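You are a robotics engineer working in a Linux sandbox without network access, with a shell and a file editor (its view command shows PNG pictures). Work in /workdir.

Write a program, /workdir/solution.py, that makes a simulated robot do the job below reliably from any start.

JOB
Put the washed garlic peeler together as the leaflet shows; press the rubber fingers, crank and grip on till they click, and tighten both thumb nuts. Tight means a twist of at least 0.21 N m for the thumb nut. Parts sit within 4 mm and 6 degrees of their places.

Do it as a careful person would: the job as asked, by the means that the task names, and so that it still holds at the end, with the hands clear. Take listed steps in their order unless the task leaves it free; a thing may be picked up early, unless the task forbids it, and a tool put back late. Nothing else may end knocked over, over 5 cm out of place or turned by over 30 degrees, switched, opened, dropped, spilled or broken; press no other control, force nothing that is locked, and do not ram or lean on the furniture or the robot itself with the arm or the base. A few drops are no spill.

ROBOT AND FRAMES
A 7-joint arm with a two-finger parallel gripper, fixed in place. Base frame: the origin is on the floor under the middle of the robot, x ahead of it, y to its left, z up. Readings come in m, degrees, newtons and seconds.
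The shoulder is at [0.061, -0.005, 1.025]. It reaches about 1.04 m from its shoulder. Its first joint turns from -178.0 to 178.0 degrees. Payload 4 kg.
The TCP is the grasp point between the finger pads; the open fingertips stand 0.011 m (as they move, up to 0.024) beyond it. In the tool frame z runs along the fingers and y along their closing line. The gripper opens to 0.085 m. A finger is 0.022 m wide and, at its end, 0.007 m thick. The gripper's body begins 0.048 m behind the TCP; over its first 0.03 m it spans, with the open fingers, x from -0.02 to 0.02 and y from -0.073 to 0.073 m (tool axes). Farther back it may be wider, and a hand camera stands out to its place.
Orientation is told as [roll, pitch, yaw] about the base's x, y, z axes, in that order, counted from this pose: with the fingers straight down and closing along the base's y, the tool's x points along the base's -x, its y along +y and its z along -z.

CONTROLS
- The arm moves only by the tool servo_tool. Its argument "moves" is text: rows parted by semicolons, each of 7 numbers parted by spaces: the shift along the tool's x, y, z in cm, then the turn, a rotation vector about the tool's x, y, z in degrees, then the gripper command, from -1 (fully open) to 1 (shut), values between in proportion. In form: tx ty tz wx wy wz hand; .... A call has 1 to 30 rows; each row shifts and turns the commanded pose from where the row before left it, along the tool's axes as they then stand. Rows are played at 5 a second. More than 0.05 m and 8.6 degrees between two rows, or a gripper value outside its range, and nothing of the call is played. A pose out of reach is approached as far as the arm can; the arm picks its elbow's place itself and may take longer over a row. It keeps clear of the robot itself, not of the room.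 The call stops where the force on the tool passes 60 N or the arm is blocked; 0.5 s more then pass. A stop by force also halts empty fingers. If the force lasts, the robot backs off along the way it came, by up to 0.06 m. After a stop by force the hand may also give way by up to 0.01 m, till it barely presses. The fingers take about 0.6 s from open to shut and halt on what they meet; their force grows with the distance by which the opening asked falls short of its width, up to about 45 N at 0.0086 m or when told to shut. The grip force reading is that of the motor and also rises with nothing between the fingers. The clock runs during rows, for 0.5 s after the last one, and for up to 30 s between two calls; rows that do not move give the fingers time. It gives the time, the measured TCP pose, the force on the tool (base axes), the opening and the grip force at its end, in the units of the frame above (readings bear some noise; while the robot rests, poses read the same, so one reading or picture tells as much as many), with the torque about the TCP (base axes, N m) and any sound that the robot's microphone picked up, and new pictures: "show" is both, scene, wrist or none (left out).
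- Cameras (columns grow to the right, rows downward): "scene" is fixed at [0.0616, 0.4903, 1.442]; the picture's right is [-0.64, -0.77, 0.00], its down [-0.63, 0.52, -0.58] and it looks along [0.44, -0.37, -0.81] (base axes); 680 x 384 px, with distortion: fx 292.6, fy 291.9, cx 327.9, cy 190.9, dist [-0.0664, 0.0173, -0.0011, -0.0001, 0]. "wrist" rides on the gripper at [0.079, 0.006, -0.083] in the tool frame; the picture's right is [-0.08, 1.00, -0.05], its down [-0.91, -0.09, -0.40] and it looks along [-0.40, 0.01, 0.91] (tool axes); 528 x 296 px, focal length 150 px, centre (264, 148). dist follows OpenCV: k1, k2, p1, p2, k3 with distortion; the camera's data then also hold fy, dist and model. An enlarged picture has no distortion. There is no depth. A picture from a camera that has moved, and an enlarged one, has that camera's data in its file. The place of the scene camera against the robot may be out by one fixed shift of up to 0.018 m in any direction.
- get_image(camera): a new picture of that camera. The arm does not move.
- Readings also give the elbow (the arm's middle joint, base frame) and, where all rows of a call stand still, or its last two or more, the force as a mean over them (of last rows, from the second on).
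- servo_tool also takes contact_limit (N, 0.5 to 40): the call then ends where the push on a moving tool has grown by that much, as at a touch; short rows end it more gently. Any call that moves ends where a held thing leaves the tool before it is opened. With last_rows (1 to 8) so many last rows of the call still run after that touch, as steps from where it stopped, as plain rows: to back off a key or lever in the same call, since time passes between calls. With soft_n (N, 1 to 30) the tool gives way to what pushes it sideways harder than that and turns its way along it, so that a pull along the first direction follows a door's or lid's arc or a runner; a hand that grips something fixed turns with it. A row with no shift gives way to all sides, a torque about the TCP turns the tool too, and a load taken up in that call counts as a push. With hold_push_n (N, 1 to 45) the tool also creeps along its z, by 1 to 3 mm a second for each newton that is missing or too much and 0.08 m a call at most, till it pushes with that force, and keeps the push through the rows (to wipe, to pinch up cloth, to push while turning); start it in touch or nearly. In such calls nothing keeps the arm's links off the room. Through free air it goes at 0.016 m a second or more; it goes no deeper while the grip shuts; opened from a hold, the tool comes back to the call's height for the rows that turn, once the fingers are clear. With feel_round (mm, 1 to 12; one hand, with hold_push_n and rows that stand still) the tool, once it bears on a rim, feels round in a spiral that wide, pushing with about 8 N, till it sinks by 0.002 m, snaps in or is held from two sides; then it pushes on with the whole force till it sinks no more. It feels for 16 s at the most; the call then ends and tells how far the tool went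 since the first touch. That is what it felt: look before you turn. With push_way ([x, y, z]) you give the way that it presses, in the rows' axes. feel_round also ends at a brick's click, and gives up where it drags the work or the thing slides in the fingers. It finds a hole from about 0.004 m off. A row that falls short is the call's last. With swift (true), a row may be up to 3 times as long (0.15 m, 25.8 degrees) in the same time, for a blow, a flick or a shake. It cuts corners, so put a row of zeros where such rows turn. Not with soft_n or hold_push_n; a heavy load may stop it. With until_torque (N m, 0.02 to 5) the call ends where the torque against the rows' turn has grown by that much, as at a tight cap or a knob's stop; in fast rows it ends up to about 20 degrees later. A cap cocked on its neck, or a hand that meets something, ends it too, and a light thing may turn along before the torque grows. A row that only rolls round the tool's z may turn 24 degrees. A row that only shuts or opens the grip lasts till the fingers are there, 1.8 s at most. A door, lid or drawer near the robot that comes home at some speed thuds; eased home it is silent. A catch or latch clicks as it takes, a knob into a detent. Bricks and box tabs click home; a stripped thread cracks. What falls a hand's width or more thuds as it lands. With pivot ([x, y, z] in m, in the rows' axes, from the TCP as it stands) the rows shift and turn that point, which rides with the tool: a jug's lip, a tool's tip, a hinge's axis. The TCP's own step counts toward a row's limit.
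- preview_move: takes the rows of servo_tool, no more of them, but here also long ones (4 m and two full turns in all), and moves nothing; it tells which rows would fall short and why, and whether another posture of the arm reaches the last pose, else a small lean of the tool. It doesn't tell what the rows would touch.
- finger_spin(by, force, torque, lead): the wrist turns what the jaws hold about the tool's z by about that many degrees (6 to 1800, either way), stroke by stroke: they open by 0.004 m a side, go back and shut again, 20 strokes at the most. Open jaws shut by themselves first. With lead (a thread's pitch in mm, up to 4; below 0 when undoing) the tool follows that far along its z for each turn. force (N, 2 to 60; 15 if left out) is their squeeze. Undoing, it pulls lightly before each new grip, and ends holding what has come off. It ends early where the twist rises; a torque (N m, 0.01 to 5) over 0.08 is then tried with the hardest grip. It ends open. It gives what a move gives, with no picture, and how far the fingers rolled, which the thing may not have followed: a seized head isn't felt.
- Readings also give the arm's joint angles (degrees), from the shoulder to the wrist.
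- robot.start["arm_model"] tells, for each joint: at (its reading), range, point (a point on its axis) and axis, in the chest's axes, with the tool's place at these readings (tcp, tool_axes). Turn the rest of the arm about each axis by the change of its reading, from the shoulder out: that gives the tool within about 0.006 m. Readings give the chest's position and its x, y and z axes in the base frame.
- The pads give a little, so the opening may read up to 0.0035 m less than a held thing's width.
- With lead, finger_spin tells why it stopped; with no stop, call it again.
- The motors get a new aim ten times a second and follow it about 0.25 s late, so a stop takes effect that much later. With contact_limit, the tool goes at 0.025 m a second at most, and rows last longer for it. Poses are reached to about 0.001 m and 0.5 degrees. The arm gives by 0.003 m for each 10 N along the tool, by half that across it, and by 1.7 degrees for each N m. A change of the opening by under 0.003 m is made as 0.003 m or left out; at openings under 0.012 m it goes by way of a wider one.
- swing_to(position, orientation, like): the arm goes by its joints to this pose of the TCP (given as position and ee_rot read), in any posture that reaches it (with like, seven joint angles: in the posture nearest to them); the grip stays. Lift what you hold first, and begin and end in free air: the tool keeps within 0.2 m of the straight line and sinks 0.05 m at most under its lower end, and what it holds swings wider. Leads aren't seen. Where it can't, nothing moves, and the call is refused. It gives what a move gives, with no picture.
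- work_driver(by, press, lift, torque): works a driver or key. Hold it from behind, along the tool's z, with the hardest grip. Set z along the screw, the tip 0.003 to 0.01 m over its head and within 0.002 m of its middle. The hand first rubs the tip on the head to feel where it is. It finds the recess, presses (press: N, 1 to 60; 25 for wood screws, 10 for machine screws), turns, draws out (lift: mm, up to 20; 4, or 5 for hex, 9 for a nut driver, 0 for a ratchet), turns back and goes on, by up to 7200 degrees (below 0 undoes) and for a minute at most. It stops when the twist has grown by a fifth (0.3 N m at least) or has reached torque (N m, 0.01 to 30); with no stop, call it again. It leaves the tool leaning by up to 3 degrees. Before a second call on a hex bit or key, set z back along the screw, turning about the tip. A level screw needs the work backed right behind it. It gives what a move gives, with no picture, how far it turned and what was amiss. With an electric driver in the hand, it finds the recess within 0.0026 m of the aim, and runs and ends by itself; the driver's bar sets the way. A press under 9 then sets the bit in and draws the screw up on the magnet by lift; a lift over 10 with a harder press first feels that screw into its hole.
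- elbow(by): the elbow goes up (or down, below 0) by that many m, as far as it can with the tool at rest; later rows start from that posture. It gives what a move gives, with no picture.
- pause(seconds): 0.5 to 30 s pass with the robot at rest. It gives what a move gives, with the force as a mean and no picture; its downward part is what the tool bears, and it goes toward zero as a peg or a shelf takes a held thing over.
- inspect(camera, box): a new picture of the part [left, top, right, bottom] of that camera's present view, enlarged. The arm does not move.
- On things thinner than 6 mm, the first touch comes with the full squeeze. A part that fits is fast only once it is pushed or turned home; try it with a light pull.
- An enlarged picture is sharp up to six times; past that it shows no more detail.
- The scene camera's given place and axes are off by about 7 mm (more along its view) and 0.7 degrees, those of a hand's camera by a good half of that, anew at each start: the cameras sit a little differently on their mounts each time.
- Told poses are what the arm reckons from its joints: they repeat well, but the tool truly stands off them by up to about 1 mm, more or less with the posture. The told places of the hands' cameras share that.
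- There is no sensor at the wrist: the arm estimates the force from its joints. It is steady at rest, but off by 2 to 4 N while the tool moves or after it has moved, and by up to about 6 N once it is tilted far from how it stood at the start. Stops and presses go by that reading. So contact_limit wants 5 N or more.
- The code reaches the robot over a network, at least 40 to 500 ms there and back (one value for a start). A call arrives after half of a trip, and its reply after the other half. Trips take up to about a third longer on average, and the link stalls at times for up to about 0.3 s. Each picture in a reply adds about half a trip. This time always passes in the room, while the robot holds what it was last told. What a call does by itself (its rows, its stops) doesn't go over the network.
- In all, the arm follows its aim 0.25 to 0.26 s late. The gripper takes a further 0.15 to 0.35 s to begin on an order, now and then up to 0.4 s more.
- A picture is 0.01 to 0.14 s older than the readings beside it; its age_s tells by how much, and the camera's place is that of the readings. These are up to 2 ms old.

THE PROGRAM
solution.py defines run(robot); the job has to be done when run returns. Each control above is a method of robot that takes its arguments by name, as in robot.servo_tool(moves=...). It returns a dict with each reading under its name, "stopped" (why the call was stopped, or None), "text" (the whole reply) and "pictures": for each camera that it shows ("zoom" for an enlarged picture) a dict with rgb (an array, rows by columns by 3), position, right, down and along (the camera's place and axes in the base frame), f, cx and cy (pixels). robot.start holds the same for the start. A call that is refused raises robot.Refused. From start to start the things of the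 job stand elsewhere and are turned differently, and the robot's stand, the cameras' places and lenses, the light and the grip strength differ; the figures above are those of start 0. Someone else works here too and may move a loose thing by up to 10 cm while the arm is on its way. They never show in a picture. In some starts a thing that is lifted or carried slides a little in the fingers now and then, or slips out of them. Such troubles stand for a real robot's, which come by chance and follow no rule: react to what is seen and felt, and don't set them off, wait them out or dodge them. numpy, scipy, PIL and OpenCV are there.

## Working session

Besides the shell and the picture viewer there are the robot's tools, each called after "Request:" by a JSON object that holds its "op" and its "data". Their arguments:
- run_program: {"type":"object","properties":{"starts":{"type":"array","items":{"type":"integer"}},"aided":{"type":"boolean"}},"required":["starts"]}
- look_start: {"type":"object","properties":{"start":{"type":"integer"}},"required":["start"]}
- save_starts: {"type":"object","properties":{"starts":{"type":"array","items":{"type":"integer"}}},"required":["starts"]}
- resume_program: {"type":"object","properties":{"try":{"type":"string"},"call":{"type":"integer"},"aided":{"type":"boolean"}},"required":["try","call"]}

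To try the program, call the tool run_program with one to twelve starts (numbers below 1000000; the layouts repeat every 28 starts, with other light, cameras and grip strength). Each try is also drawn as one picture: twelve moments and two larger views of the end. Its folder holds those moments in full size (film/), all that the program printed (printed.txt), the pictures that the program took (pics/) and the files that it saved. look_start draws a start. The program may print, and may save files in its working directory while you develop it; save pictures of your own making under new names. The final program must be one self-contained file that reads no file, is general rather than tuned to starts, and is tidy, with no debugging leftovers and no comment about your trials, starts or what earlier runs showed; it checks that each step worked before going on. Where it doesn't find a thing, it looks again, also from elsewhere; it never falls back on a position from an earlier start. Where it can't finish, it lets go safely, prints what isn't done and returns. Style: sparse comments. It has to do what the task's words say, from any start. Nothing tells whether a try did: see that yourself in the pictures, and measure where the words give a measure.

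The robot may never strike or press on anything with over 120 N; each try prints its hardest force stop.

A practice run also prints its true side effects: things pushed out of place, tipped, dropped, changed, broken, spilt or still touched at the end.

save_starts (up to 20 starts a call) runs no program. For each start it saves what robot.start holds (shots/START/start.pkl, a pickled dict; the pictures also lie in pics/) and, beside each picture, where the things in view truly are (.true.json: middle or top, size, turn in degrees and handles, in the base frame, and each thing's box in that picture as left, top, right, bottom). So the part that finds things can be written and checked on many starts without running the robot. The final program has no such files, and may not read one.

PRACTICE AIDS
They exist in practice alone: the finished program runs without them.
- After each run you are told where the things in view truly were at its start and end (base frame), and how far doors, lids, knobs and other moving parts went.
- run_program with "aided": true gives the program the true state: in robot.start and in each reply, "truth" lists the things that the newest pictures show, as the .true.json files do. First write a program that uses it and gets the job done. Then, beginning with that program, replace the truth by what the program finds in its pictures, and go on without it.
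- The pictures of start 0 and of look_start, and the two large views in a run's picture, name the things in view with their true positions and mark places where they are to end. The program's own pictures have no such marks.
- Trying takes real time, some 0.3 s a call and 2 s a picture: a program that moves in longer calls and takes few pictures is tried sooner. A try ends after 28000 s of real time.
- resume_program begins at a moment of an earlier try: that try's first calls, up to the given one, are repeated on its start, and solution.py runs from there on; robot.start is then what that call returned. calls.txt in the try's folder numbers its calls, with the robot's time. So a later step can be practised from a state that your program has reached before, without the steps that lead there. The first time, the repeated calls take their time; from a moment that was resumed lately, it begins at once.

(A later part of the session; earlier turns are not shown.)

```bash
cd /workdir && cat src/80_job*
```

```text
# ---------------------------------------------------------------- handling parts

TRIES_PER_HOLD = 2


class Hand:
    """Takes parts up, carries them and sets them down."""

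    def __init__(self, bench):
        self.bench, self.arm, self.planner = bench, bench.arm, Planner(bench)
        self.width, self.last_place, self.unfound = 0, self.arm.pose.p, set()

    def rise(self, by):
        return self.arm.follow([self.arm.eased(q) for q in line(self.arm.aim, self.arm.aim.moved(Z * by), 0.02)])

    def hover(self, tool, height):
        """Goes above a tool pose; one that can't be got to is shunned from then on."""
        self.planner.failed.append(tool)
        self.bench.travel(tool.moved(Z * height))
        self.planner.failed.pop()

    def lower(self, tool, careful=0.0):
        """Feels down to a pose; a touch counts once it has stopped the tool twice in one place."""
        for _ in range(4):
            height = self.arm.pose.p[2]
            if not self.arm.feel_to(tool, 8, careful) or not tool.p[2] + 3 * MM < self.arm.pose.p[2] < height - MM:
                return
            careful = 5 * MM

    def back_off(self):
        arm, bench = self.arm, self.bench
        if bench.held and arm.width < 0.5 * self.width:
            bench.held = None
        if not bench.held and arm.opening < arm.width - MM:
            arm.grip(min(WIDEST, arm.width + 8 * MM))
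        self.last_place = arm.pose.p
        self.rise(0.05 * (arm.pose.p[2] < bench.table + 0.3))

    def tool_for(self, goal):
        return goal @ self.bench.held.pose.inv

    def best_goal(self, goals):
        return self.planner.destination(self.bench.held, self.width, goals, self.bench.cloud())[1]

    def approach(self, kind):
        """Moves over a loose part of that kind and makes sure of what lies there."""
        bench, arm = self.bench, self.arm
        for _ in range(5):
            things = [thing for thing in bench.loose if thing.kind is kind]
            if not things or set(bench.missing()) - self.unfound:
                bench.search(self.last_place)
                self.unfound = set(bench.missing())
                continue
            thing = min(things, key=lambda t: t.lying + t.tries + norm(t.middle - arm.pose.p))
            self.last_place, bearing = thing.middle, arm.bearing(thing.middle)
            radius = np.clip(norm((thing.middle - arm.shoulder)[:2]), 0.3, 0.78)
            arm.opening = kind.width + SLACK
            place = np.r_[(arm.shoulder + level(bearing) * radius)[:2], bench.table + 0.21]
            bench.travel(Pose(place, pointing_down(bearing) @ turn(Y * 15 * (radius > 0.4))))
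            bench.review(thing.middle)
            if thing in bench.loose:
                return thing
        raise Trouble(f"the {kind.name} isn't found")

    def line_up_on(self, thing, goals):
        """Chooses a grasp and brings the open jaws over it, as a close look corrects it."""
        planner = self.planner
        thing.tries += 1
        for _ in range(3):
            grasp = planner.grasp(thing, goals) or planner.grasp(thing, planner.table_goals(thing)) or planner.pinch(thing)
            if not grasp:
                self.bench.loose.remove(thing)
                raise Trouble(f"the {thing.kind.name} lies where it can't be taken")
            self.arm.opening, before = grasp.width + grasp.slack, replace(thing)
            clear = thing.points[:, 2].max() + 0.015 - lowest(hand_boxes(grasp.width)[:2], grasp.tool)
            self.hover(grasp.tool, clear)
            self.bench.examine(thing)
            motion = thing.pose @ before.pose.inv
            if norm(thing.middle - before.middle) < 5 * MM and norm(turn_of(motion.R)) < 10:
                self.arm.go((motion @ grasp.tool).moved(Z * (clear - 0.01)))
                return replace(grasp, tool=motion @ grasp.tool)
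        raise Trouble(f"the pictures of the {thing.kind.name} don't agree")

    def fetch(self, thing, goals):
        bench, arm, name = self.bench, self.arm, thing.kind.name
        grasp = self.line_up_on(thing, goals)
        self.planner.failed.append(grasp.tool)
        self.lower(grasp.tool)
        if norm(arm.pose.p - grasp.tool.p) > 2.5 * MM:
            raise Trouble(f"the jaws don't get down round the {name}")
        arm.grip(0)
        if not 0.7 * grasp.width - MM < arm.width < grasp.width + 2.5 * MM:
            raise Trouble(f"the jaws didn't get the {name}")
        self.planner.failed.pop()
        bench.loose.remove(thing)
        bench.held, self.width = Thing(thing.kind, grasp.hold, tries=TRIES_PER_HOLD * (grasp.slack < SLACK)), arm.width
        self.check_hold()
        if self.rise(0.02):
            raise Trouble(f"the {name} didn't come up")

    def check_hold(self, may_have_slid=False):
        """Sees how the part sits between the jaws: off sideways when just taken, sagged or swung later on."""
        bench, arm, others = self.bench, self.arm, self.bench.others()
        if arm.width < 0.5 * self.width:
            raise Trouble(f"the {bench.held.kind.name} slipped out")
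        view = bench.eyes.look(arm.pose @ bench.held.points, 0.01)
        thing = bench.held.carried(view.tool)
        pads = view.tool @ upright(Z * (fingertip(arm.width) - 6 * MM))
        spin = 2 * bool(thing.kind.period)
        swings, play, best = [0], [1, 0.3, 0.3, 0.3, 1, spin], 0.25
        if may_have_slid:
            swings, play = [0, 12, -12], [0.1, 0.1, 4, 0.1, 1, spin]
            best = 0.3 + bench.finder.rate([view], thing, others)
        for swing in swings:
            guess = thing.carried(about(pads.p, swing, pads.R[:, 1]))
            found = guess.carried(fit([view], [guess], pads, play, 6 * MM, others))
            score = bench.finder.rate([view], found, others) - abs(swing) / 100
            if score > best:
                best, bench.held.pose = score, view.tool.inv @ found.pose

    def let_go(self):
        thing, self.bench.held = Thing(self.bench.held.kind, self.arm.pose @ self.bench.held.pose), None
        self.arm.grip(self.width + 9 * MM)
        self.last_place = thing.middle
        self.rise(thing.points[:, 2].max() + 0.02 - lowest(hand_boxes(self.arm.width)[:2], self.arm.pose))
        return thing

    def set_down(self):
        """Sets the part on the table, upright if the hold allows."""
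        bench, arm = self.bench, self.arm
        goal = self.best_goal(self.planner.table_goals(bench.held.carried(arm.pose)))
        if not goal:
            return self.lay_aside()
        self.hover(self.tool_for(goal), 0.016)
        self.check_hold(may_have_slid=True)
        tool = self.tool_for(goal)
        if not self.planner.allows(tool, self.width):
            raise Trouble(f"the {bench.held.kind.name} has slid in the jaws")
        arm.go(tool.moved(Z * 5 * MM))
        arm.feel_to(tool.moved(-Z * 0.8 * MM), 6)
        bench.loose.append(replace(self.let_go(), pose=goal))
        return bench.loose[-1]

    def lay_aside(self):
        """Lowers the part onto a bare place just as it hangs; it has to be found again afterwards."""
        bench, arm = self.bench, self.arm
        spot = bench.free_spots(bench.held.carried(arm.pose))[0][1]
        tool = Pose(spot, pointing_down(arm.bearing(spot)))
        points = tool @ bench.held.points
        tool = tool.moved(spot - np.r_[points.mean(0)[:2], points[:, 2].min()])
        bench.travel(tool.moved(Z * 0.03))
        self.lower(tool.moved(-Z * 0.015))
        self.let_go()

    def press(self, force, farthest=7 * MM):
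        """Pushes down, harder and harder and free of side force, till a click is heard or a limit is reached."""
        arm, start, way = self.arm, self.arm.pose, np.zeros(3)
        while "snap" not in arm.sounds and arm.force[2] < force and start.p[2] - arm.pose.p[2] < farthest and way[2] > -0.05:
            step = np.r_[(0.7 * (start.p - arm.pose.p) + arm.force * MM / 4)[:2], -3 * MM]
            way += step
            if arm.go(arm.aim.moved(step), 1.6 * MM):
                return
        arm.go(arm.aim.moved(arm.pose.p - start.p - way + Z * MM), 4 * MM)
        arm.aim = arm.pose

    def press_on(self, thing, top, straddle, force):
        """Presses on a point with the fingertips, which stand that far apart."""
        arm, planner, cloud = self.arm, self.planner, self.bench.cloud(thing)
        arm.opening = straddle
        tool = min((Pose(top + Z * fingertip(straddle), pointing_down(yaw)) for yaw in range(0, 360, 15)),
                   key=lambda q: planner.effort(q) + min(20, planner.crowding(q, straddle, cloud)))
        self.hover(tool, 0.018)
        planner.failed.append(tool)
        self.lower(tool.moved(-Z * 3 * MM))
        self.press(force, arm.pose.p[2] - tool.p[2] + 6 * MM)
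        self.rise(0.02)


# ---------------------------------------------------------------- the job

GAP = 7 * MM
ROTOR_TILT = 5
PITCH, NUT_SEAT, TIGHT = 1.25 * MM, 99, 0.35


@dataclass(frozen=True)
class Seat:
    """Where a part belongs on its parent, in mm.

    It slides down by `depth`, of which the last `snug` may be tight. It can be pressed at the height `top`
    with the fingertips `straddle` apart. The parent is measured within `window` of the seat, and the hand
    that brings the part leans by `lean` degrees at most."""
    name: str
    parent: str
    place: tuple
    depth: float
    snug: float = 8
    top: float = 0
    straddle: float = 0
    window: float = 150
    lean: float = 12
    fit: str = "loose"


STEPS = [
    Seat("pan", "base", (0, 0, 14), 48, top=12, straddle=13, lean=50),
    Seat("collar", "base", (0, 0, 26), 36, top=12, straddle=13),
    Seat("rotor", "base", (0, 0, 38), 24, top=106.7),
    *(Seat("finger", "rotor", (*peg, 4), 9, snug=3, top=30, fit="click") for peg in PEGS),
    Seat("drum", "pan", (0, 0, 3), 128, lean=50),
    Seat("lid", "base", (0, 0, 92), 53, window=200, lean=50),
    Seat("bush", "rotor", (0, 0, 54), 52.7, snug=5, top=17, straddle=16, window=45, fit="tight"),
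    Seat("stopper", "lid", (*TUBE, 12.3), 11.7, top=24, window=45, fit="tight"),
    *(Seat("nut", "base", (*rod, 106.3), 9, snug=3, window=25, fit="thread") for rod in RODS),
    Seat("crank", "rotor", (0, 0, 95.7), 11, snug=5, top=20, window=35, fit="click"),
    Seat("grip", "crank", (*CRANK_PIN, 6.4), 10.8, snug=5, top=35, fit="click"),
]


class Job:
    def __init__(self, robot):
        self.bench = Bench(robot)
        self.arm, self.eyes, self.hand = self.bench.arm, self.bench.eyes, Hand(self.bench)
        self.to_do, self.placed, self.home = list(STEPS), {}, False

    def run(self):
        self.attempt(3, self.bench.get_bearings)
        while self.to_do:
            self.attempt(9, self.mount, self.to_do[0])
            self.to_do.pop(0)

    def attempt(self, tries, step, *arguments):
        for left in reversed(range(tries)):
            try:
                return step(*arguments)
            except (Trouble, self.bench.robot.Refused) as trouble:
                self.hand.back_off()
                if not left:
                    raise Trouble(trouble)
                print("Trying again:", trouble)

    def mount(self, seat):
        if seat not in self.placed:
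            self.install(seat)
        if seat.fit == "thread":
            self.screw_down(seat)
        else:
            self.secure(seat)

    def place_of(self, seat):
        return self.bench.part(seat.parent).pose @ (np.array(seat.place) * self.bench.scale)

    def seat_goals(self, seat):
        place, rise, yaws = self.place_of(seat), seat.depth * self.bench.scale + GAP, range(0, 360, 15)
        if seat.name == "lid":
            yaws = self.bench.part("base").pose.yaw + np.array([0, 180])
        if seat.name == "crank":
            yaws = [self.bench.part("lid").pose.yaw]

        def goals(held):
            if between(held.pose.axis, -Z) < seat.lean:
                yield from ((0, upright(place, yaw), rise) for yaw in yaws)

        return goals

    def install(self, seat):
        """Brings a part to its seat, by way of the table where it has to be stood up or taken anew."""
        bench, hand, thing = self.bench, self.hand, None
        for _ in range(6):
            if not bench.held:
                hand.fetch(thing or hand.approach(bench.kinds[seat.name]), self.seat_goals(seat))
            bench.held.tries += 1
            if bench.held.tries > TRIES_PER_HOLD:
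                thing = hand.lay_aside()
            elif goal := hand.best_goal(self.seat_goals(seat)):
                return self.insert(seat, goal)
            else:
                thing = hand.set_down()
        raise Trouble(f"the {seat.name} can't be held the right way")

    def look_past_part(self, points, tool):
        """A picture of some points, from near above the tool pose, that the held part hides little of."""
        bench, arm, cloud = self.bench, self.arm, self.bench.cloud()
        top = max(thing.points[:, 2].max() for thing in bench.built + bench.loose)
        above = tool.moved(Z * (top + 0.025 - (tool @ bench.held.points)[:, 2].min()))

        def worth(shift):
            q = arm.eased(above.moved(turn(Z * above.yaw) @ shift))
            if gaps(hand_boxes(arm.width), q, cloud).min() < 0.012 or norm(arm.wrist(q)[:2]) < 0.2:
                return -1 - norm(shift)
            return self.eyes.imagine(q).sees(points[::1 + len(points) // 200], [bench.held.carried(q)]).mean() - norm(shift)

        shift = max((np.array([x, y, 0]) for x in (0, -0.04, -0.08, -0.12, 0.04) for y in (0, 0.08, -0.08)), key=worth)
        self.hand.hover(above.moved(turn(Z * above.yaw) @ shift), 0)
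        return self.eyes.look(points)

    def sight(self, seat, tool):
        """Measures where the seat is, with the arm posed much as it will be when the part goes on."""
        bench, parent = self.bench, self.bench.part(seat.parent)
        entry = self.place_of(seat) + Z * seat.depth * bench.scale
        points = parent.points[norm(parent.points - entry) < seat.window * MM]
        view = self.look_past_part(points, tool)
        group = [thing for thing in bench.built if thing is parent or thing.kind.name == seat.name == "finger"]
        blockers = [*bench.others(*group), bench.held.carried(view.tool)]
        frame, play = upright(points.mean(0)), [3, 3, 0, 0, 0, 4 * (seat.window > 100 and parent.kind.period > 0)]
        found = carried(group, turn_on_shaft(view, group, blockers)) if seat.name == "grip" else group
        found = carried(found, fit([view], found, frame, play, 8 * MM, blockers))
        if seat.name == "finger":
            found = carried(found, turn_on_shaft(view, found, blockers))
            found = carried(found, fit([view], found, frame, play, 0.1 * MM, blockers))
        score = bench.finder.rate([view], found[0], blockers + found[1:])
        if score < 0.25:
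            bench.find_peeler()
            raise Trouble(f"the {seat.parent} isn't where it was")
        for thing, seen in zip(group, found):
            thing.pose = seen.pose

    def line_up(self, seat, goal):
        """Brings the held part just over the mouth of its seat; gives the pose in which it is home."""
        bench, hand, depth = self.bench, self.hand, seat.depth * self.bench.scale
        parent = bench.part(seat.parent)
        yaw = goal.yaw - parent.pose.yaw
        self.sight(seat, hand.tool_for(goal))
        goal = upright(self.place_of(seat), parent.pose.yaw + yaw)
        hand.hover(hand.tool_for(goal), depth + GAP + 8 * MM)
        hand.check_hold(may_have_slid=True)
        tool = hand.tool_for(goal)
        if not hand.planner.allows(tool, hand.width) or self.arm.go(tool.moved(Z * (depth + 3 * MM))):
            raise Trouble(f"the {seat.name} can't be lined up as it is held")
        return goal

    def slide_on(self, seat, goal):
        """Lowers the part as far as it goes with a light touch; tells by how many mm it stays short."""
        arm, hand, tool = self.arm, self.hand, self.hand.tool_for(goal)

        def short():
            return (arm.pose.p - hand.tool_for(goal).p)[2] / MM

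        hand.lower(tool.moved(-Z * 1.5 * MM), careful=7 * MM)
        if short() > 1.8:
            hand.check_hold(may_have_slid=True)
        widths = [4, 6] if norm((hand.tool_for(goal).p - tool.p)[:2]) < 2.5 * MM else []
        while widths and short() > seat.snug + 2 - len(widths):
            before = short()
            arm.follow([arm.aim] * 5, hold_push_n=8, feel_round=widths[0], push_way=(-arm.aim.R[2]).tolist())
            arm.aim = arm.pose
            hand.lower(Pose(arm.pose.p - Z * (short() + 1.5) * MM, tool.R))
            if before - short() < 3 or short() < seat.snug + 1:
                widths.pop(0)
        if short() > seat.snug + 1 or arm.width < 0.5 * hand.width:
            hand.rise(seat.depth * self.bench.scale - short() * MM)
            raise Trouble(f"the {seat.name} doesn't go on")
        return short()

    def insert(self, seat, goal):
        arm, hand = self.arm, self.hand
        goal, arm.sounds = self.line_up(seat, goal), ""
        short = self.slide_on(seat, goal)
        self.home = seat.fit == "loose" and short < 1.8
        if seat.fit == "click":
            arm.go(self.yielding(seat) @ arm.aim, 2 * MM)
            hand.press(32)
        elif seat.fit != "thread" and not self.home:
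            hand.press(18, (short + 1) * MM)
        thing = hand.let_go()
        self.placed[seat] = replace(thing, pose=upright(self.place_of(seat), thing.pose.yaw))
        self.bench.built.append(self.placed[seat])

    def yielding(self, seat):
        """How a seat moves under a push: the rotor tips on its collar."""
        place = self.place_of(seat)
        axis = unit(cross(Z, place - self.bench.part("base").pose.p))
        return about(place, ROTOR_TILT * (seat.name == "finger"), axis)

    def secure(self, seat):
        """Presses a part home where it isn't yet, and makes sure of it by ear or eye."""
        thing, clicks = self.placed[seat], seat.fit == "click"
        if clicks and "snap" in self.arm.sounds:
            return
        if seat.top and not self.home:
            if clicks:
                self.stand_off(seat)
            top = self.yielding(seat) @ (thing.pose.p + Z * seat.top * self.bench.scale)
            self.hand.press_on(thing, top, seat.straddle * MM, 50 if clicks else 42)
        if "snap" in self.arm.sounds if clicks else self.glance(thing):
            return
        if self.stand_off(seat) > (1 if clicks else 3):
            self.home = False
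            raise Trouble(f"the {seat.name} isn't home")

    def stand_off(self, seat):
        """By how many mm a placed part stands high; one that can't be pressed home from there counts as loose again."""
        high = (self.measure(seat) - self.place_of(seat))[2] / MM
        if not -5 < high < (seat.snug + 1 if seat.top else 3):
            self.bench.loose.append(self.unplace(seat))
            raise Trouble(f"the {seat.name} isn't on its seat")
        return high

    def unplace(self, seat):
        self.bench.built.remove(self.placed[seat])
        return self.placed.pop(seat)

    def glance(self, thing):
        """Whether the part shows in its place from where the hand is."""
        view, others = self.eyes.look(thing.points), self.bench.others(thing)
        play = [1, 1, 0, 0, 0, 5 * bool(thing.kind.period)]
        found = thing.carried(fit([view], [thing], upright(thing.middle), play, 3 * MM, others))
        score = self.bench.finder.rate([view], found, others)
        if score < 0.4 or norm(found.pose.p - thing.pose.p) > 2.5 * MM:
            return False
        thing.pose = upright(thing.pose.p, found.pose.yaw)
        return True

    def measure(self, seat):
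        """Where a placed part is, from two sides; one that is off its seat counts as loose or lost again."""
        bench, thing, views = self.bench, self.placed[seat], []
        bearing, others = self.arm.bearing(thing.pose.p), bench.others(thing)
        above = np.r_[thing.pose.p[:2], max(part.points[:, 2].max() for part in bench.built) + 0.055]
        for side in 90, -90:
            bench.travel(Pose(above + level(bearing + side) * 0.06, pointing_down(bearing)))
            views.append(self.eyes.look(thing.points, 0.02))
        play = [2, 2, 8, 1, 1, 5 * bool(thing.kind.period)]
        found = thing.carried(fit(views, [thing], upright(thing.middle), play, 6 * MM, others))
        score = bench.finder.rate(views, found, others)
        if score < 0.3:
            self.unplace(seat)
            raise Trouble(f"the {seat.name} isn't seen in its place")
        thing.pose = upright(found.pose.p, found.pose.yaw)
        if norm((thing.pose.p - self.place_of(seat))[:2]) > 9 * MM:
            bench.loose.append(self.unplace(seat))
            raise Trouble(f"the {seat.name} stands beside its place")
        return thing.pose.p

    def nut_gap(self, seat):
        return self.measure(seat)[2] - self.bench.table - NUT_SEAT * self.bench.scale

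    def spin(self, seat, by, squeeze):
        """Turns a nut down by that far at most; tells whether it was tight already."""
        arm, nut = self.arm, self.placed[seat]
        tool = Pose(nut.pose @ nut.kind.handle + Z * fingertip(nut.kind.width), pointing_down(arm.bearing(nut.pose.p)))
        arm.opening = nut.kind.width + SLACK
        self.hand.hover(tool, 0.016)
        self.hand.lower(tool)
        if norm(arm.pose.p - tool.p) > 2.5 * MM:
            raise Trouble("the jaws don't get down round a nut")
        angle = float(np.clip(360 * by / PITCH, 30, 1800))
        stop = arm.command("finger_spin", by=angle, force=squeeze, torque=TIGHT, lead=PITCH / MM) or ""
        arm.opening, rolled = max(arm.width, nut.kind.width + 9 * MM), arm.reply.get("fingers rolled", 0)
        seated = self.bench.table + NUT_SEAT * self.bench.scale - nut.pose.p[2]
        nut.pose = nut.pose.moved(Z * max(seated, arm.pose.p[2] - tool.p[2]))
        self.hand.rise(0.025)
        slips_at = re.search(r"at about ([\d.]+) N m", stop)
        return rolled < 45 and "torque asked for" in stop or bool(slips_at) and float(slips_at[1]) > 0.27

    def screw_down(self, seat):
        """One nut tightened alone would lever the lid up, so the first stops short till the second is down."""
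        nuts = [other for other in self.placed if other.fit == "thread"]
        leave = (2.5 if len(nuts) == 1 else 1) * MM
        for _ in range(5):
            gap = self.nut_gap(seat)
            if gap < leave + 1.2 * MM:
                break
            self.spin(seat, gap - leave, 15)
        else:
            raise Trouble("a nut doesn't run down its rod")
        if len(nuts) == 2:
            if not any(map(all, pairwise(self.spin(nut, 3 * MM, 35) for nut in nuts * 7))):
                raise Trouble("a nut doesn't come tight")
            if max(map(self.nut_gap, nuts)) > 2.5 * MM:
                raise Trouble("a nut is tight short of the lid")

    def withdraw(self):
        """Sets down what the hand still holds and takes it well clear."""
        if self.bench.held:
            self.hand.lay_aside()
        self.bench.lookout(self.arm.bearing(self.arm.pose.p), 0.4)


def run(robot):
    cv2.setNumThreads(1)
    job = Job(robot)
    try:
        job.run()
        print("The peeler is together and both nuts are tight.")
    except Trouble as trouble:
        print(f"Stopped: {trouble}. Not done:", ", ".join(seat.name for seat in job.to_do))
    try:
        job.attempt(3, job.withdraw)
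    except Trouble as trouble:
        print("The hand couldn't withdraw:", trouble)
```

```bash
cd /workdir && cat src/30_view* src/40_arm* src/50_eyes*
```

```text
# ---------------------------------------------------------------- pictures

def tones_of(rgb):
    return cv2.transform(rgb, np.array([[1 / 3, 1 / 3, 1 / 3, 15], [1.5, -1.5, 0, 0], [-0.6, -0.6, 1.2, 0]]))


def hues_of(rgb):
    return np.log(rgb + 8) @ np.float32([[1 / 3, 1, -0.5], [1 / 3, -1, -0.5], [1 / 3, 0, 1]])


def edge_field(tones, floor):
    """Per pixel, the edge's direction as a doubled angle; its length nears 1 on a plain edge."""
    dy, dx = np.gradient(tones, axis=(0, 1)) / tones[..., :1]
    xx, yy, xy = (np.einsum("ijk,ijk->ij", a, b) for a, b in [(dx, dx), (dy, dy), (dx, dy)])
    floor = max(4 * np.median((xx + yy)[::4, ::4]), floor ** 2)
    return np.dstack([xx - yy, 2 * xy]) / (xx + yy + np.float32(floor))[..., None]


class View:
    """A picture with its camera."""

    def __init__(self, picture, mount_error=None):
        axes = np.c_[picture["right"], picture["down"], picture["along"]]
        self.told = Pose(np.array(picture["position"], float), Rotation.from_matrix(axes).as_matrix())
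        self.camera = self.told @ mount_error if mount_error else self.told
        self.rgb = cv2.GaussianBlur(np.float32(picture["rgb"]), (0, 0), 0.7)
        self.tones = tones_of(self.rgb)
        self.f, self.centre = picture["f"], np.array([picture["cx"], picture["cy"]]) - 0.5
        self.size = np.array(self.rgb.shape[1::-1])
        self.tool, self.width, self.hand, self.fields = None, None, [], {}

    def edge_field(self, blur):
        if blur not in self.fields:
            self.fields[blur] = edge_field(cv2.GaussianBlur(self.tones, (0, 0), blur), 0.02 / blur)
        return self.fields[blur]

    def project(self, points, camera=None):
        q = (camera or self.camera).inv @ points
        return self.centre + self.f * q[..., :2] / np.maximum(q[..., 2:], 1e-4)

    def rays(self, pixels):
        q = (np.asarray(pixels) - self.centre) / self.f
        return np.concatenate([q, np.ones_like(q[..., :1])], -1) @ self.camera.R.T

    def on_plane(self, pixels, z):
        rays = self.rays(pixels)
        return self.camera.p + rays * ((z - self.camera.p[2]) / np.minimum(rays[..., 2:], -1e-3))

    def shows(self, pixels, margin=3):
        return np.all((pixels >= margin) & (pixels < self.size - 1 - margin), -1)

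    def sees(self, points, things=()):
        """Which points are in the picture, and hidden neither by the hand nor by one of the things."""
        seen, ways = self.shows(self.project(points)), unit(self.camera.p - points)
        for thing in [*things, *self.hand]:
            near = norm(cross(thing.middle - points, ways)) < np.hypot(thing.kind.radius, thing.kind.height / 2)
            for solid in thing.kind.solids if near.any() and not thing.kind.clear else ():
                near &= seen
                seen[near] = ~solid.crossings(thing.pose.inv @ points[near], ways[near] @ thing.pose.R)[0]
        return seen

    def pixel_size(self, point):
        return max((self.camera.inv @ point)[2], 0.03) / self.f

    def from_above(self, corner, cell, shape):
        """The picture laid flat on a level grid, and where it covers that grid."""
        lens = np.array([[self.f, 0, self.centre[0]], [0, self.f, self.centre[1]], Z])
        warp = lens @ self.camera.R.T @ np.c_[X * cell, Y * cell, corner - self.camera.p]
        flags = cv2.INTER_LINEAR | cv2.WARP_INVERSE_MAP
        inner = np.pad(np.ones(self.size[::-1] - 4, np.float32), 2)
        return (cv2.warpPerspective(self.rgb, warp, shape[::-1], flags=flags, borderMode=cv2.BORDER_REPLICATE),
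                cv2.warpPerspective(inner, warp, shape[::-1], flags=flags))

    def sample(self, image, pixels):
        pixels = np.asarray(pixels, np.float32)
        return cv2.remap(image, pixels[..., 0], pixels[..., 1], cv2.INTER_LINEAR, borderMode=cv2.BORDER_REPLICATE)


@dataclass
class Contour:
    """The visible edges of a shape: points in its own frame, their pixels and outward normals."""
    points: np.ndarray
    pixels: np.ndarray
    normals: np.ndarray
    outer: np.ndarray

    def __getitem__(self, keep):
        return Contour(self.points[keep], self.pixels[keep], self.normals[keep], self.outer[keep])

    def __len__(self):
        return len(self.points)

    def lonely(self, gap=3.5):
        """Which points have no second edge running close beside them."""
        pairs = cKDTree(self.pixels).query_pairs(gap + 0.5, output_type="ndarray")
        (a, b), (m, n) = self.pixels[pairs.T], self.normals[pairs.T]
        across = abs(np.sum((a - b) * m, 1))
        beside = (across > 0.8) & (norm(a - b) ** 2 - across ** 2 < 4) & (abs(np.sum(m * n, 1)) > 0.9)
        return ~np.isin(np.arange(len(self)), pairs[beside])


def contour(view, solids, pose, blockers=(), spacing=3.0):
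    eye = pose.inv @ view.camera.p
    step = spacing * view.pixel_size(pose.p)
    points, tangents, normals, rim = (
        np.concatenate(c) for c in zip(*(e for s in solids for e in s.edges(eye, step))))
    pixels = view.project(pose @ points)
    lifted = points + normals * 0.12 * MM
    seen, ways = view.shows(pixels), unit(eye - lifted)
    for solid in solids:
        ahead, behind = solid.crossings(lifted, ways)
        seen &= ~ahead
        rim &= ~behind & ~ahead
    if blockers is not None:
        seen[seen] = view.sees(pose @ (lifted + ways * 0.5 * MM)[seen], blockers)
    along = unit(view.project(pose @ (points + tangents * 1e-5)) - pixels)
    across = np.c_[along[:, 1], -along[:, 0]]
    across[np.sum(across * (view.project(pose @ lifted) - pixels), 1) < 0] *= -1
    return Contour(points, pixels, across, rim)[seen]


def outline(view, things, blockers=()):
    """The plain edges of some things, with their points in the base frame."""
    parts = []
    for thing in things:
        others = [other for other in [*things, *blockers] if other is not thing]
        line = contour(view, thing.kind.solids, thing.pose, others)
        parts.append((thing.pose @ line.points, line.pixels, line.normals, line.outer))
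    line = Contour(*map(np.concatenate, zip(*parts)))
    return line[line.outer | line.lonely()]


def agreement(view, line, shifts, blur):
    """How well the picture's edges run along the contour, for each shift of it and each point."""
    nx, ny = line.normals.T
    field = view.sample(view.edge_field(blur), line.pixels + shifts[:, None])
    return field[..., 0] * (nx * nx - ny * ny) + field[..., 1] * 2 * nx * ny


def best_shift(view, line, reach):
    stride = 1 + int(reach / 14)
    steps = np.arange(-(reach // stride), reach // stride + 1) * stride
    shifts = np.dstack(np.meshgrid(steps, steps)).reshape(-1, 2)
    scores = agreement(view, line[::1 + len(line) // 160], shifts, 0.4 + 0.6 * stride).mean(1)
    best = np.argmax(scores - 0.03 * norm(shifts) / reach)
    return shifts[best], scores[best]


def find_edges(view, line, reach):
    """For each contour point: how far out along its normal the likeliest edge lies, and how plain it is."""
    t = np.arange(-reach - 1.5, reach + 1.75, 0.5)
    side = np.c_[-line.normals[:, 1], line.normals[:, 0]][:, None]
    grid = line.pixels[:, None] + line.normals[:, None] * t[:, None]
    tones = sum(view.sample(view.tones, grid + side * k) for k in (-1.3, 0, 1.3)) / 3
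    slope = norm(ndimage.gaussian_filter1d(tones, 1.2, axis=1, order=1, mode="nearest"))
    slope *= 2 / tones[..., 0].mean(1, keepdims=True)
    left, mid, right, t = slope[:, 2:-4], slope[:, 3:-3], slope[:, 4:-2], t[3:-3]
    worth = np.where((mid >= left) & (mid > right), np.sqrt(mid), 0) * np.exp(-(t / reach) ** 2)
    rows, best = np.arange(len(mid)), worth.argmax(1)
    left, mid, right = left[rows, best], mid[rows, best], right[rows, best]
    offset = t[best] + 0.25 * np.clip((right - left) / np.maximum(2 * mid - left - right, 1e-9), -1, 1)
    return offset, np.clip((mid - 0.012) / 0.04, 0, 1) * (worth[rows, best] > 0)


def solve(misses, x, weights, width, prior):
    """A few robust Gauss-Newton steps; prior holds the weights that keep x near zero."""
    x = np.array(x, float)
    miss = misses(x)
    slopes = np.stack([(misses(x + e * 1e-3) - miss) / 1e-3 for e in np.eye(len(x))], 1)
    step = np.zeros_like(x)
    for _ in range(5):
        w = weights / (1 + ((miss + slopes @ step) / width) ** 2) ** 2
        step = -np.linalg.solve(slopes.T @ (slopes * w[:, None]) + np.diag(prior), slopes.T @ (w * miss) + prior * x)
    return x + step


def fit(views, things, frame, play, slide=0.0, blockers=()):
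    """The motion that lays the edges of the things, as one body, on those in the pictures.

    play: by how many mm and degrees they are likely to be off, along and about the frame's axes."""
    def motion_of(x):
        return frame @ Pose(x[:3] * MM, turn(x[3:])) @ frame.inv

    def misses(x):
        change = motion_of(x) @ motion.inv
        return np.concatenate([np.sum(line.normals * (view.project(change @ line.points) - found), 1)
                               for view, line, found, _ in seen])

    x = np.zeros(6)
    for stage, reach in enumerate([6, 4, 3, 2, 2] if slide else [3, 2]):
        seen, motion = [], motion_of(x)
        for view in views:
            size = view.pixel_size(frame.p)
            line = outline(view, [thing.carried(motion) for thing in things], blockers)
            if len(line) < 8:
                continue
            if stage == 0 and slide > 2 * size:
                line.pixels += best_shift(view, line, int(slide / size))[0]
            offset, weight = find_edges(view, line, np.clip(4 * MM / size, 2, reach))
            weight *= np.where(line.outer, 1, 0.5) * min(1, 150 / len(line))
            seen.append((view, line, line.pixels + line.normals * offset[:, None], weight))
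        if seen:
            x = solve(misses, x, np.concatenate([s[-1] for s in seen]), reach / 2, 1 / (np.square(play) + 1e-6))
    return motion_of(x)


# ---------------------------------------------------------------- the arm

WIDEST = 85 * MM
SHORTEST, MOST_BENT, MOST_SWIVEL = 0.29, 101, 50
MAST, FARTHEST_LEFT = (-0.106, 0.17), 106  # the robot's mast as seen from the shoulder, and the bearing that it leaves free


def fingertip(width):
    """How far the fingertips stand beyond the TCP at this opening."""
    half = width / MM / 2
    return (np.sqrt(57.15 ** 2 - (half - 4.9) ** 2) - 31.85 + 0.018 * half) * MM


def pointing_down(yaw):
    return turn(Z * yaw) @ np.diag([1.0, -1.0, -1.0])


def blend(a, b, share):
    return Pose(a.p + (b.p - a.p) * share, a.R @ turn(turn_of(a.R.T @ b.R) * share))


def line(a, b, step=0.048):
    count = int(max(norm(b.p - a.p) / step, norm(turn_of(a.R.T @ b.R)) / 8.5)) + 1
    return [blend(a, b, (k + 1) / count) for k in range(count)]


class Arm:
    def __init__(self, robot):
        self.robot, self.sounds = robot, ""
        model, start = robot.start["arm_model"], robot.start
        chest = Pose(np.array(start["chest position"]), np.array(start["chest axes"]).T)
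        joints, tcp = chest @ model["point"], chest @ model["tcp"]
        self.shoulder = np.r_[joints[0, :2], joints[1, 2]]
        self.upper, self.fore, self.hand = norm(np.diff([joints[1], joints[3], joints[5], tcp], axis=0))
        self.longest = self.upper + self.fore - 5 * MM
        self.read(start)
        self.aim, self.opening = self.pose, WIDEST
        self.first_pose = Pose(tcp, Rotation.from_matrix(chest.R @ np.array(model["tool_axes"]).T).as_matrix())

    def read(self, reply):
        rotation = Rotation.from_euler("xyz", reply["ee_rot"], degrees=True).as_matrix()
        self.pose = Pose(np.array(reply["position"]), rotation @ pointing_down(180))
        self.reply, self.width, self.joints = reply, reply["grip_width"], reply["joint angles"]
        self.force, self.elbow = np.array(reply["force"]), np.array(reply["elbow"])
        self.sounds += str(reply.get("heard", ""))
        return reply["stopped"] or ("out of reach" in reply["text"] and "out of reach")

    def command(self, control, **arguments):
        """Runs a control that moves the tool by itself; tells why it stopped, if it did."""
        stop = self.read(getattr(self.robot, control)(**arguments))
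        self.aim = self.pose
        return stop

    def rows(self, poses):
        grip = np.clip(1 - 2 * self.opening / WIDEST, -1, 1)
        steps = [a.inv @ b for a, b in zip([self.aim, *poses], poses)]
        return "; ".join(" ".join(f"{v:.4f}" for v in [*s.p * 100, *turn_of(s.R), grip]) for s in steps)

    def follow(self, poses, **options):
        for first in range(0, len(poses), 30):
            part = poses[first:first + 30]
            stop = self.command("servo_tool", moves=self.rows(part), **options)
            if stop:
                return stop
            if norm(self.pose.p - part[-1].p) < 1.5 * MM:
                self.aim = blend(part[-1], self.pose, 0.3)
        return None

    def go(self, goal, step=0.048, **options):
        return self.follow(line(self.aim, goal, step), **options)

    def feel_to(self, goal, force=8, careful=0.0):
        """Goes till it touches: slowly over the first, careful stretch and over the last few millimetres."""
        length = norm(goal.p - self.aim.p) + 1e-9
        first = blend(self.aim, goal, min(1, careful / length))
        last = blend(self.aim, goal, min(1, max(careful, length - 5 * MM) / length))
        poses = line(self.aim, first, 2 * MM) + line(first, last, 5 * MM) + line(last, goal, 2 * MM)
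        return self.follow(poses, contact_limit=force)

    def grip(self, opening):
        self.opening = opening
        self.follow([self.aim])

    def bearing(self, point):
        return heading(point - self.shoulder)

    def wrist(self, pose):
        return pose.p - pose.axis * self.hand - self.shoulder

    def posture(self, pose):
        """With the elbow as high as the mast lets it be: the span to the wrist, its bend and roll, the elbow's swivel."""
        wrist = self.wrist(pose)
        span, along = norm(wrist), unit(wrist)
        corner = np.arccos(np.clip((span ** 2 + self.fore ** 2 - self.upper ** 2) / (2 * span * self.fore), -1, 1))
        for swivel in range(0, 75, 3):
            side = turn(along * swivel) @ unit(cross(Z, wrist))
            forearm = turn(side * np.degrees(corner)) @ along
            if min(heading(wrist), heading(wrist - forearm * self.fore)) < FARTHEST_LEFT:
                break
        roll = heading([pose.axis @ cross(side, forearm), pose.axis @ side])
        return span, between(forearm, pose.axis), abs(roll), swivel

    def strain(self, pose):
        """Below 1 where the arm holds the pose clear of its joints' limits and of its own body."""
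        span, bend, roll, swivel = self.posture(pose)
        awkward, wrist = min(0.7, max((35 - bend) / 35, (roll - 70) / 70)), self.wrist(pose)[:2]
        return max(awkward, swivel / MOST_SWIVEL, (span - self.longest + 0.055) / 0.055, (SHORTEST + 0.045 - span) / 0.045,
                   (bend - MOST_BENT + 15) / 15, (0.26 - norm(wrist)) / 0.08, (0.18 - norm(wrist - MAST)) / 0.07)

    def eased(self, pose):
        """The pose, leant as far as the arm needs to reach it."""
        out = level(self.bearing(pose.p))
        for _ in range(70):
            span, bend, _, swivel = self.posture(pose)
            if swivel > MOST_SWIVEL or norm(self.wrist(pose)[:2] - MAST) < 0.11:
                axis = out
            elif span < SHORTEST:
                axis = cross(Z, out)
            elif span > self.longest or bend > MOST_BENT:
                axis = cross(out, Z)
            else:
                break
            pose = Pose(pose.p, turn(axis) @ pose.R)
        return pose

    def attitude(self, pose):
        """The tool's lean and its spin, both counted from the arm's own bearing."""
        axes = turn(-Z * self.bearing(pose.p)) @ pose.R
        lean = aligning(-Z, axes[:, 2])
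        return np.r_[turn_of(lean), heading((lean.T @ axes)[:, 0])]

    def crossing(self, goal, height):
        """Poses from above the tool to above the goal, with the last joint kept off its stops."""
        first, last = self.attitude(self.aim), self.attitude(goal)
        first[3] = self.joints[6] + wrap(first[3] - self.joints[6])
        a, b = (np.r_[q.p[:2], max(q.p[2], height)] - self.shoulder for q in (self.aim, goal))
        swing = norm(last - first + [0, 0, 0, wrap(heading(b) - heading(a))])
        poses = []
        for t in np.linspace(0, 1, int(max(norm(b - a) / 0.042, swing / 7.5)) + 2):
            p, attitude = a + (b - a) * t, first + (last - first) * t
            p[:2] *= max(1, min(0.32, norm(a[:2]) * (1 - t) + norm(b[:2]) * t) / norm(p[:2]))
            axes = turn(Z * heading(p)) @ turn(attitude[:3]) @ pointing_down(attitude[3])
            poses.append(Pose(p + self.shoulder, axes))
        return poses

    def glide(self, *stations, step=0.049):
        """Goes through free air from station to station, leaning the tool where the arm needs that."""
        poses = [self.eased(q) for a, b in pairwise([self.aim, *stations]) for q in line(a, b)]
        moves = [(a, b) for a, b in pairwise([self.aim, *poses]) if norm(a.p - b.p) > 1e-5 or not np.allclose(a.R, b.R)]
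        return self.follow([q for a, b in moves for q in line(a, b, step)] + poses[-1:])

    def retrace(self, stations):
        reached = np.argmin([norm(q.p - self.pose.p) + norm(turn_of(q.R.T @ self.pose.R)) / 200 for q in stations])
        self.glide(*stations[max(reached - 1, 0)::-1])

    def lift_elbow(self):
        """Wide turns of the tool swing the elbow out, where it comes near the work and the joints' limits."""
        along = unit(self.wrist(self.pose))
        if between(cross(along, self.elbow - self.shoulder), cross(along, Z)) > 20:
            self.command("elbow", by=0.4)

    def untangle(self, bearing, height):
        """Swings into the plain elbow-up posture if the arm has left it."""
        for radius in 0.5, 0.45, 0.54:
            _, pitch, twist, _, roll, bend, _ = self.joints
            if pitch > -15 and abs(twist) < 110 and abs(roll) < 130 and bend > 0:
                return
            home = Pose(np.r_[(self.shoulder + level(bearing) * radius)[:2], height], pointing_down(bearing))
            self.glide(*self.crossing(home, height), home)
            try:
                self.command("swing_to", position=home.p.tolist(), orientation=[0, 0, float(wrap(bearing + 180))],
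                             like=[float(bearing), 25, 0, 65, 0, 90, 0])
            except self.robot.Refused:
                continue


# ---------------------------------------------------------------- the hand and its camera

def hand_boxes(width):
    """The gripper as boxes (x, y and z ranges in the tool frame); the two pads come first."""
    y, tip = width / MM / 2, fingertip(width) / MM
    halves = [[(-11, 11), (y, y + 7), (tip - 38, tip)],
              [(-8, 8), (y + 7, y + 14), (tip - 38, tip - 6)],
              [(-18, 18), (y + 1, y + 15), (tip - 56, tip - 38)],
              [(-14, 14), (y + 7, y + 31), (-48, tip - 50)],
              [(-20, 20), (0, 58 + 0.36 * y), (-80, -46)]]
    boxes = [[x, sorted(np.multiply(span, side)), z] for x, span, z in halves for side in (1, -1)]
    return MM * np.array(boxes + [[(-38, 38), (-55, 55), (-110, -78)], [(-53, 95), (-25, 25), (-125, -80)],
                                  [(-47, 78), (-47, 47), (-190, -110)], [(-48, 48), (-48, 48), (-330, -190)]])


def corners(boxes):
    return np.array([[x, y, z] for xs, ys, zs in boxes for x in xs for y in ys for z in zs])


def lowest(boxes, tool):
    return tool.p[2] + (boxes * tool.R[2][:, None]).min(2).sum(1).min()


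def gaps(boxes, tool, cloud, far=0.025):
    """For each box, how far it stays from the nearest point."""
    points = tool.inv @ cloud[cloud[:, 2] > lowest(boxes, tool) - far]
    for k in 1, 0, 2:
        points = points[(points[:, k] > boxes[:, k].min() - far) & (points[:, k] < boxes[:, k].max() + far)]
    out = np.maximum(0, np.maximum(boxes[..., 0] - points[:, None], points[:, None] - boxes[..., 1]))
    return np.sqrt(np.einsum("ijk,ijk->ij", out, out).min(0, initial=far ** 2))


@cache
def jaws_kind(millimetres):
    boxes = hand_boxes(millimetres * MM)[:10] + [-1.2 * MM, 1.2 * MM]
    return Kind("jaws", BLACK, [Prism(rectangle(*x, *y), *z) for x, y, z in boxes])


def pad_solids(width):
    """The two pads with their rounded ends, in the frame PAD_FRAME of the tool."""
    y, tip = width / MM / 2 + 0.14, fingertip(width) / MM
    corner = level(np.linspace(0, 90, 7))[:, :2] * 5 + [6, tip - 5]
    outline = np.r_[[[11, tip - 37]], corner, (corner * [-1, 1])[::-1], [[-11, tip - 37]]]
    return [Prism(outline, y, y + 6.55, scale=MM), Prism(outline, -y - 6.55, -y, scale=MM)]


PAD_FRAME = Pose(np.zeros(3), np.c_[X, Z, -Y])


def find_plate(view, table):
    """The green base plate's rough pose, or None."""
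    r, g, b = cv2.GaussianBlur(view.rgb, (0, 0), 0.8).transpose(2, 0, 1)
    green = (g - r) / (r + g + b + 30) * (g > 0.9 * b)
    best, pose = 0.6, None
    for limit in 0.0, 0.03, 0.07, 0.12:
        for border in cv2.findContours(np.uint8(green > limit), cv2.RETR_LIST, cv2.CHAIN_APPROX_NONE)[0]:
            if len(border) < 40:
                continue
            points = np.float32(view.on_plane(border[:, 0], table + PLATE_EDGE * MM)[:, :2])
            middle, sides, angle = cv2.minAreaRect(points)
            short, long = np.sort(sides) + 1e-6
            score = cv2.contourArea(points) / short / long - abs(np.log(long / 0.19)) - abs(np.log(short / 0.134))
            if score > best:
                best, pose = score, upright([*middle, table], angle + 90 * (sides[1] > sides[0]))
    return pose


def calibrate(plate_views, pad_views, base):
    """Fits the camera's seat on the hand, the plate's pose and the size of the parts, all together."""
    def unpack(x):
        return Pose(x[:3] * MM, turn(x[3:6])), upright(base.p + x[6:9] * MM, base.yaw + x[9]), (0.96 + x[10] / 100) * MM

    def misses(x):
        error, pose, scale = unpack(x)
        out = []
        for view, points, normals, found, _ in seen:
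            places = view.tool @ (PAD_FRAME @ points) if view in pad_views else pose @ (points * scale)
            out.append(np.sum(normals * (view.project(places, view.told @ error) - found), 1))
        return np.concatenate(out)

    x = np.zeros(11)
    for stage, (slide, reach) in enumerate([(60, 14), (20, 8), (0, 4), (0, 2), (20, 5), (8, 3), (0, 2.5), (0, 2)]):
        error, pose, scale = unpack(x)
        seen = []
        for view in plate_views + pad_views * (stage >= 4):
            view.camera = view.told @ error
            if view in pad_views:
                line = contour(view, pad_solids(view.width), view.tool @ PAD_FRAME, blockers=None)
                _, along, across = line.points.T - [[0], [fingertip(view.width)], [0]]
                line = line[line.outer & (along > -30 * MM) & ((abs(across) < view.width / 2 + 2 * MM) | (along > -9 * MM))]
                points = line.points
            else:
                line = contour(view, [Prism(PLATE, 0, PLATE_EDGE, scale=scale)], pose, spacing=5)
                line = line[line.outer & (line.points[:, 2] > 0.99 * PLATE_EDGE * scale)]
                points = line.points / scale
            if len(line) < 20:
                continue
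            if slide:
                line.pixels += best_shift(view, line, slide)[0]
            offset, weight = find_edges(view, line, reach)
            seen.append((view, points, line.normals, line.pixels + line.normals * offset[:, None], weight))
        if len(seen) < 3:
            raise Trouble("the base isn't seen well enough")
        x = solve(misses, x, np.concatenate([s[-1] for s in seen]), reach / 2, [0.05] * 3 + [3] * 3 + [1e-3] * 5)
    return *unpack(x), np.mean(abs(misses(x)) < 1)


class Eyes:
    def __init__(self, robot, arm):
        self.robot, self.arm = robot, arm
        self.lens = View(robot.start["pictures"]["wrist"])
        self.mount, self.error = arm.first_pose.inv @ self.lens.told, upright([0, 0, 0])

    def with_hand(self, view, tool):
        view.tool, view.width = tool, self.arm.width
        view.hand = [Thing(jaws_kind(round(view.width / MM)), tool)]
        return view

    def imagine(self, tool):
        """What the camera would cover with the tool at this pose."""
        view = copy(self.lens)
        view.camera = tool @ self.mount @ self.error
        return self.with_hand(view, tool)

    def zoom(self, box):
        reply = self.robot.inspect(camera="wrist", box=[int(v) for v in box])
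        view = View(reply["pictures"]["zoom"], self.error)
        return self.with_hand(view, view.told @ self.mount.inv)

    def overview(self):
        return self.zoom(np.tile(self.lens.size, 2) * [0.197, 0, 0.803, 0.61])

    def look(self, points, margin=0.012):
        view = self.imagine(self.arm.pose)
        pixels, pad = view.project(points), margin / view.pixel_size(points.mean(0))
        low = np.clip(pixels.min(0) - pad, 0, view.size - 30)
        return self.zoom([*low, *np.clip(pixels.max(0) + pad + 1, low + 30, view.size)])
```

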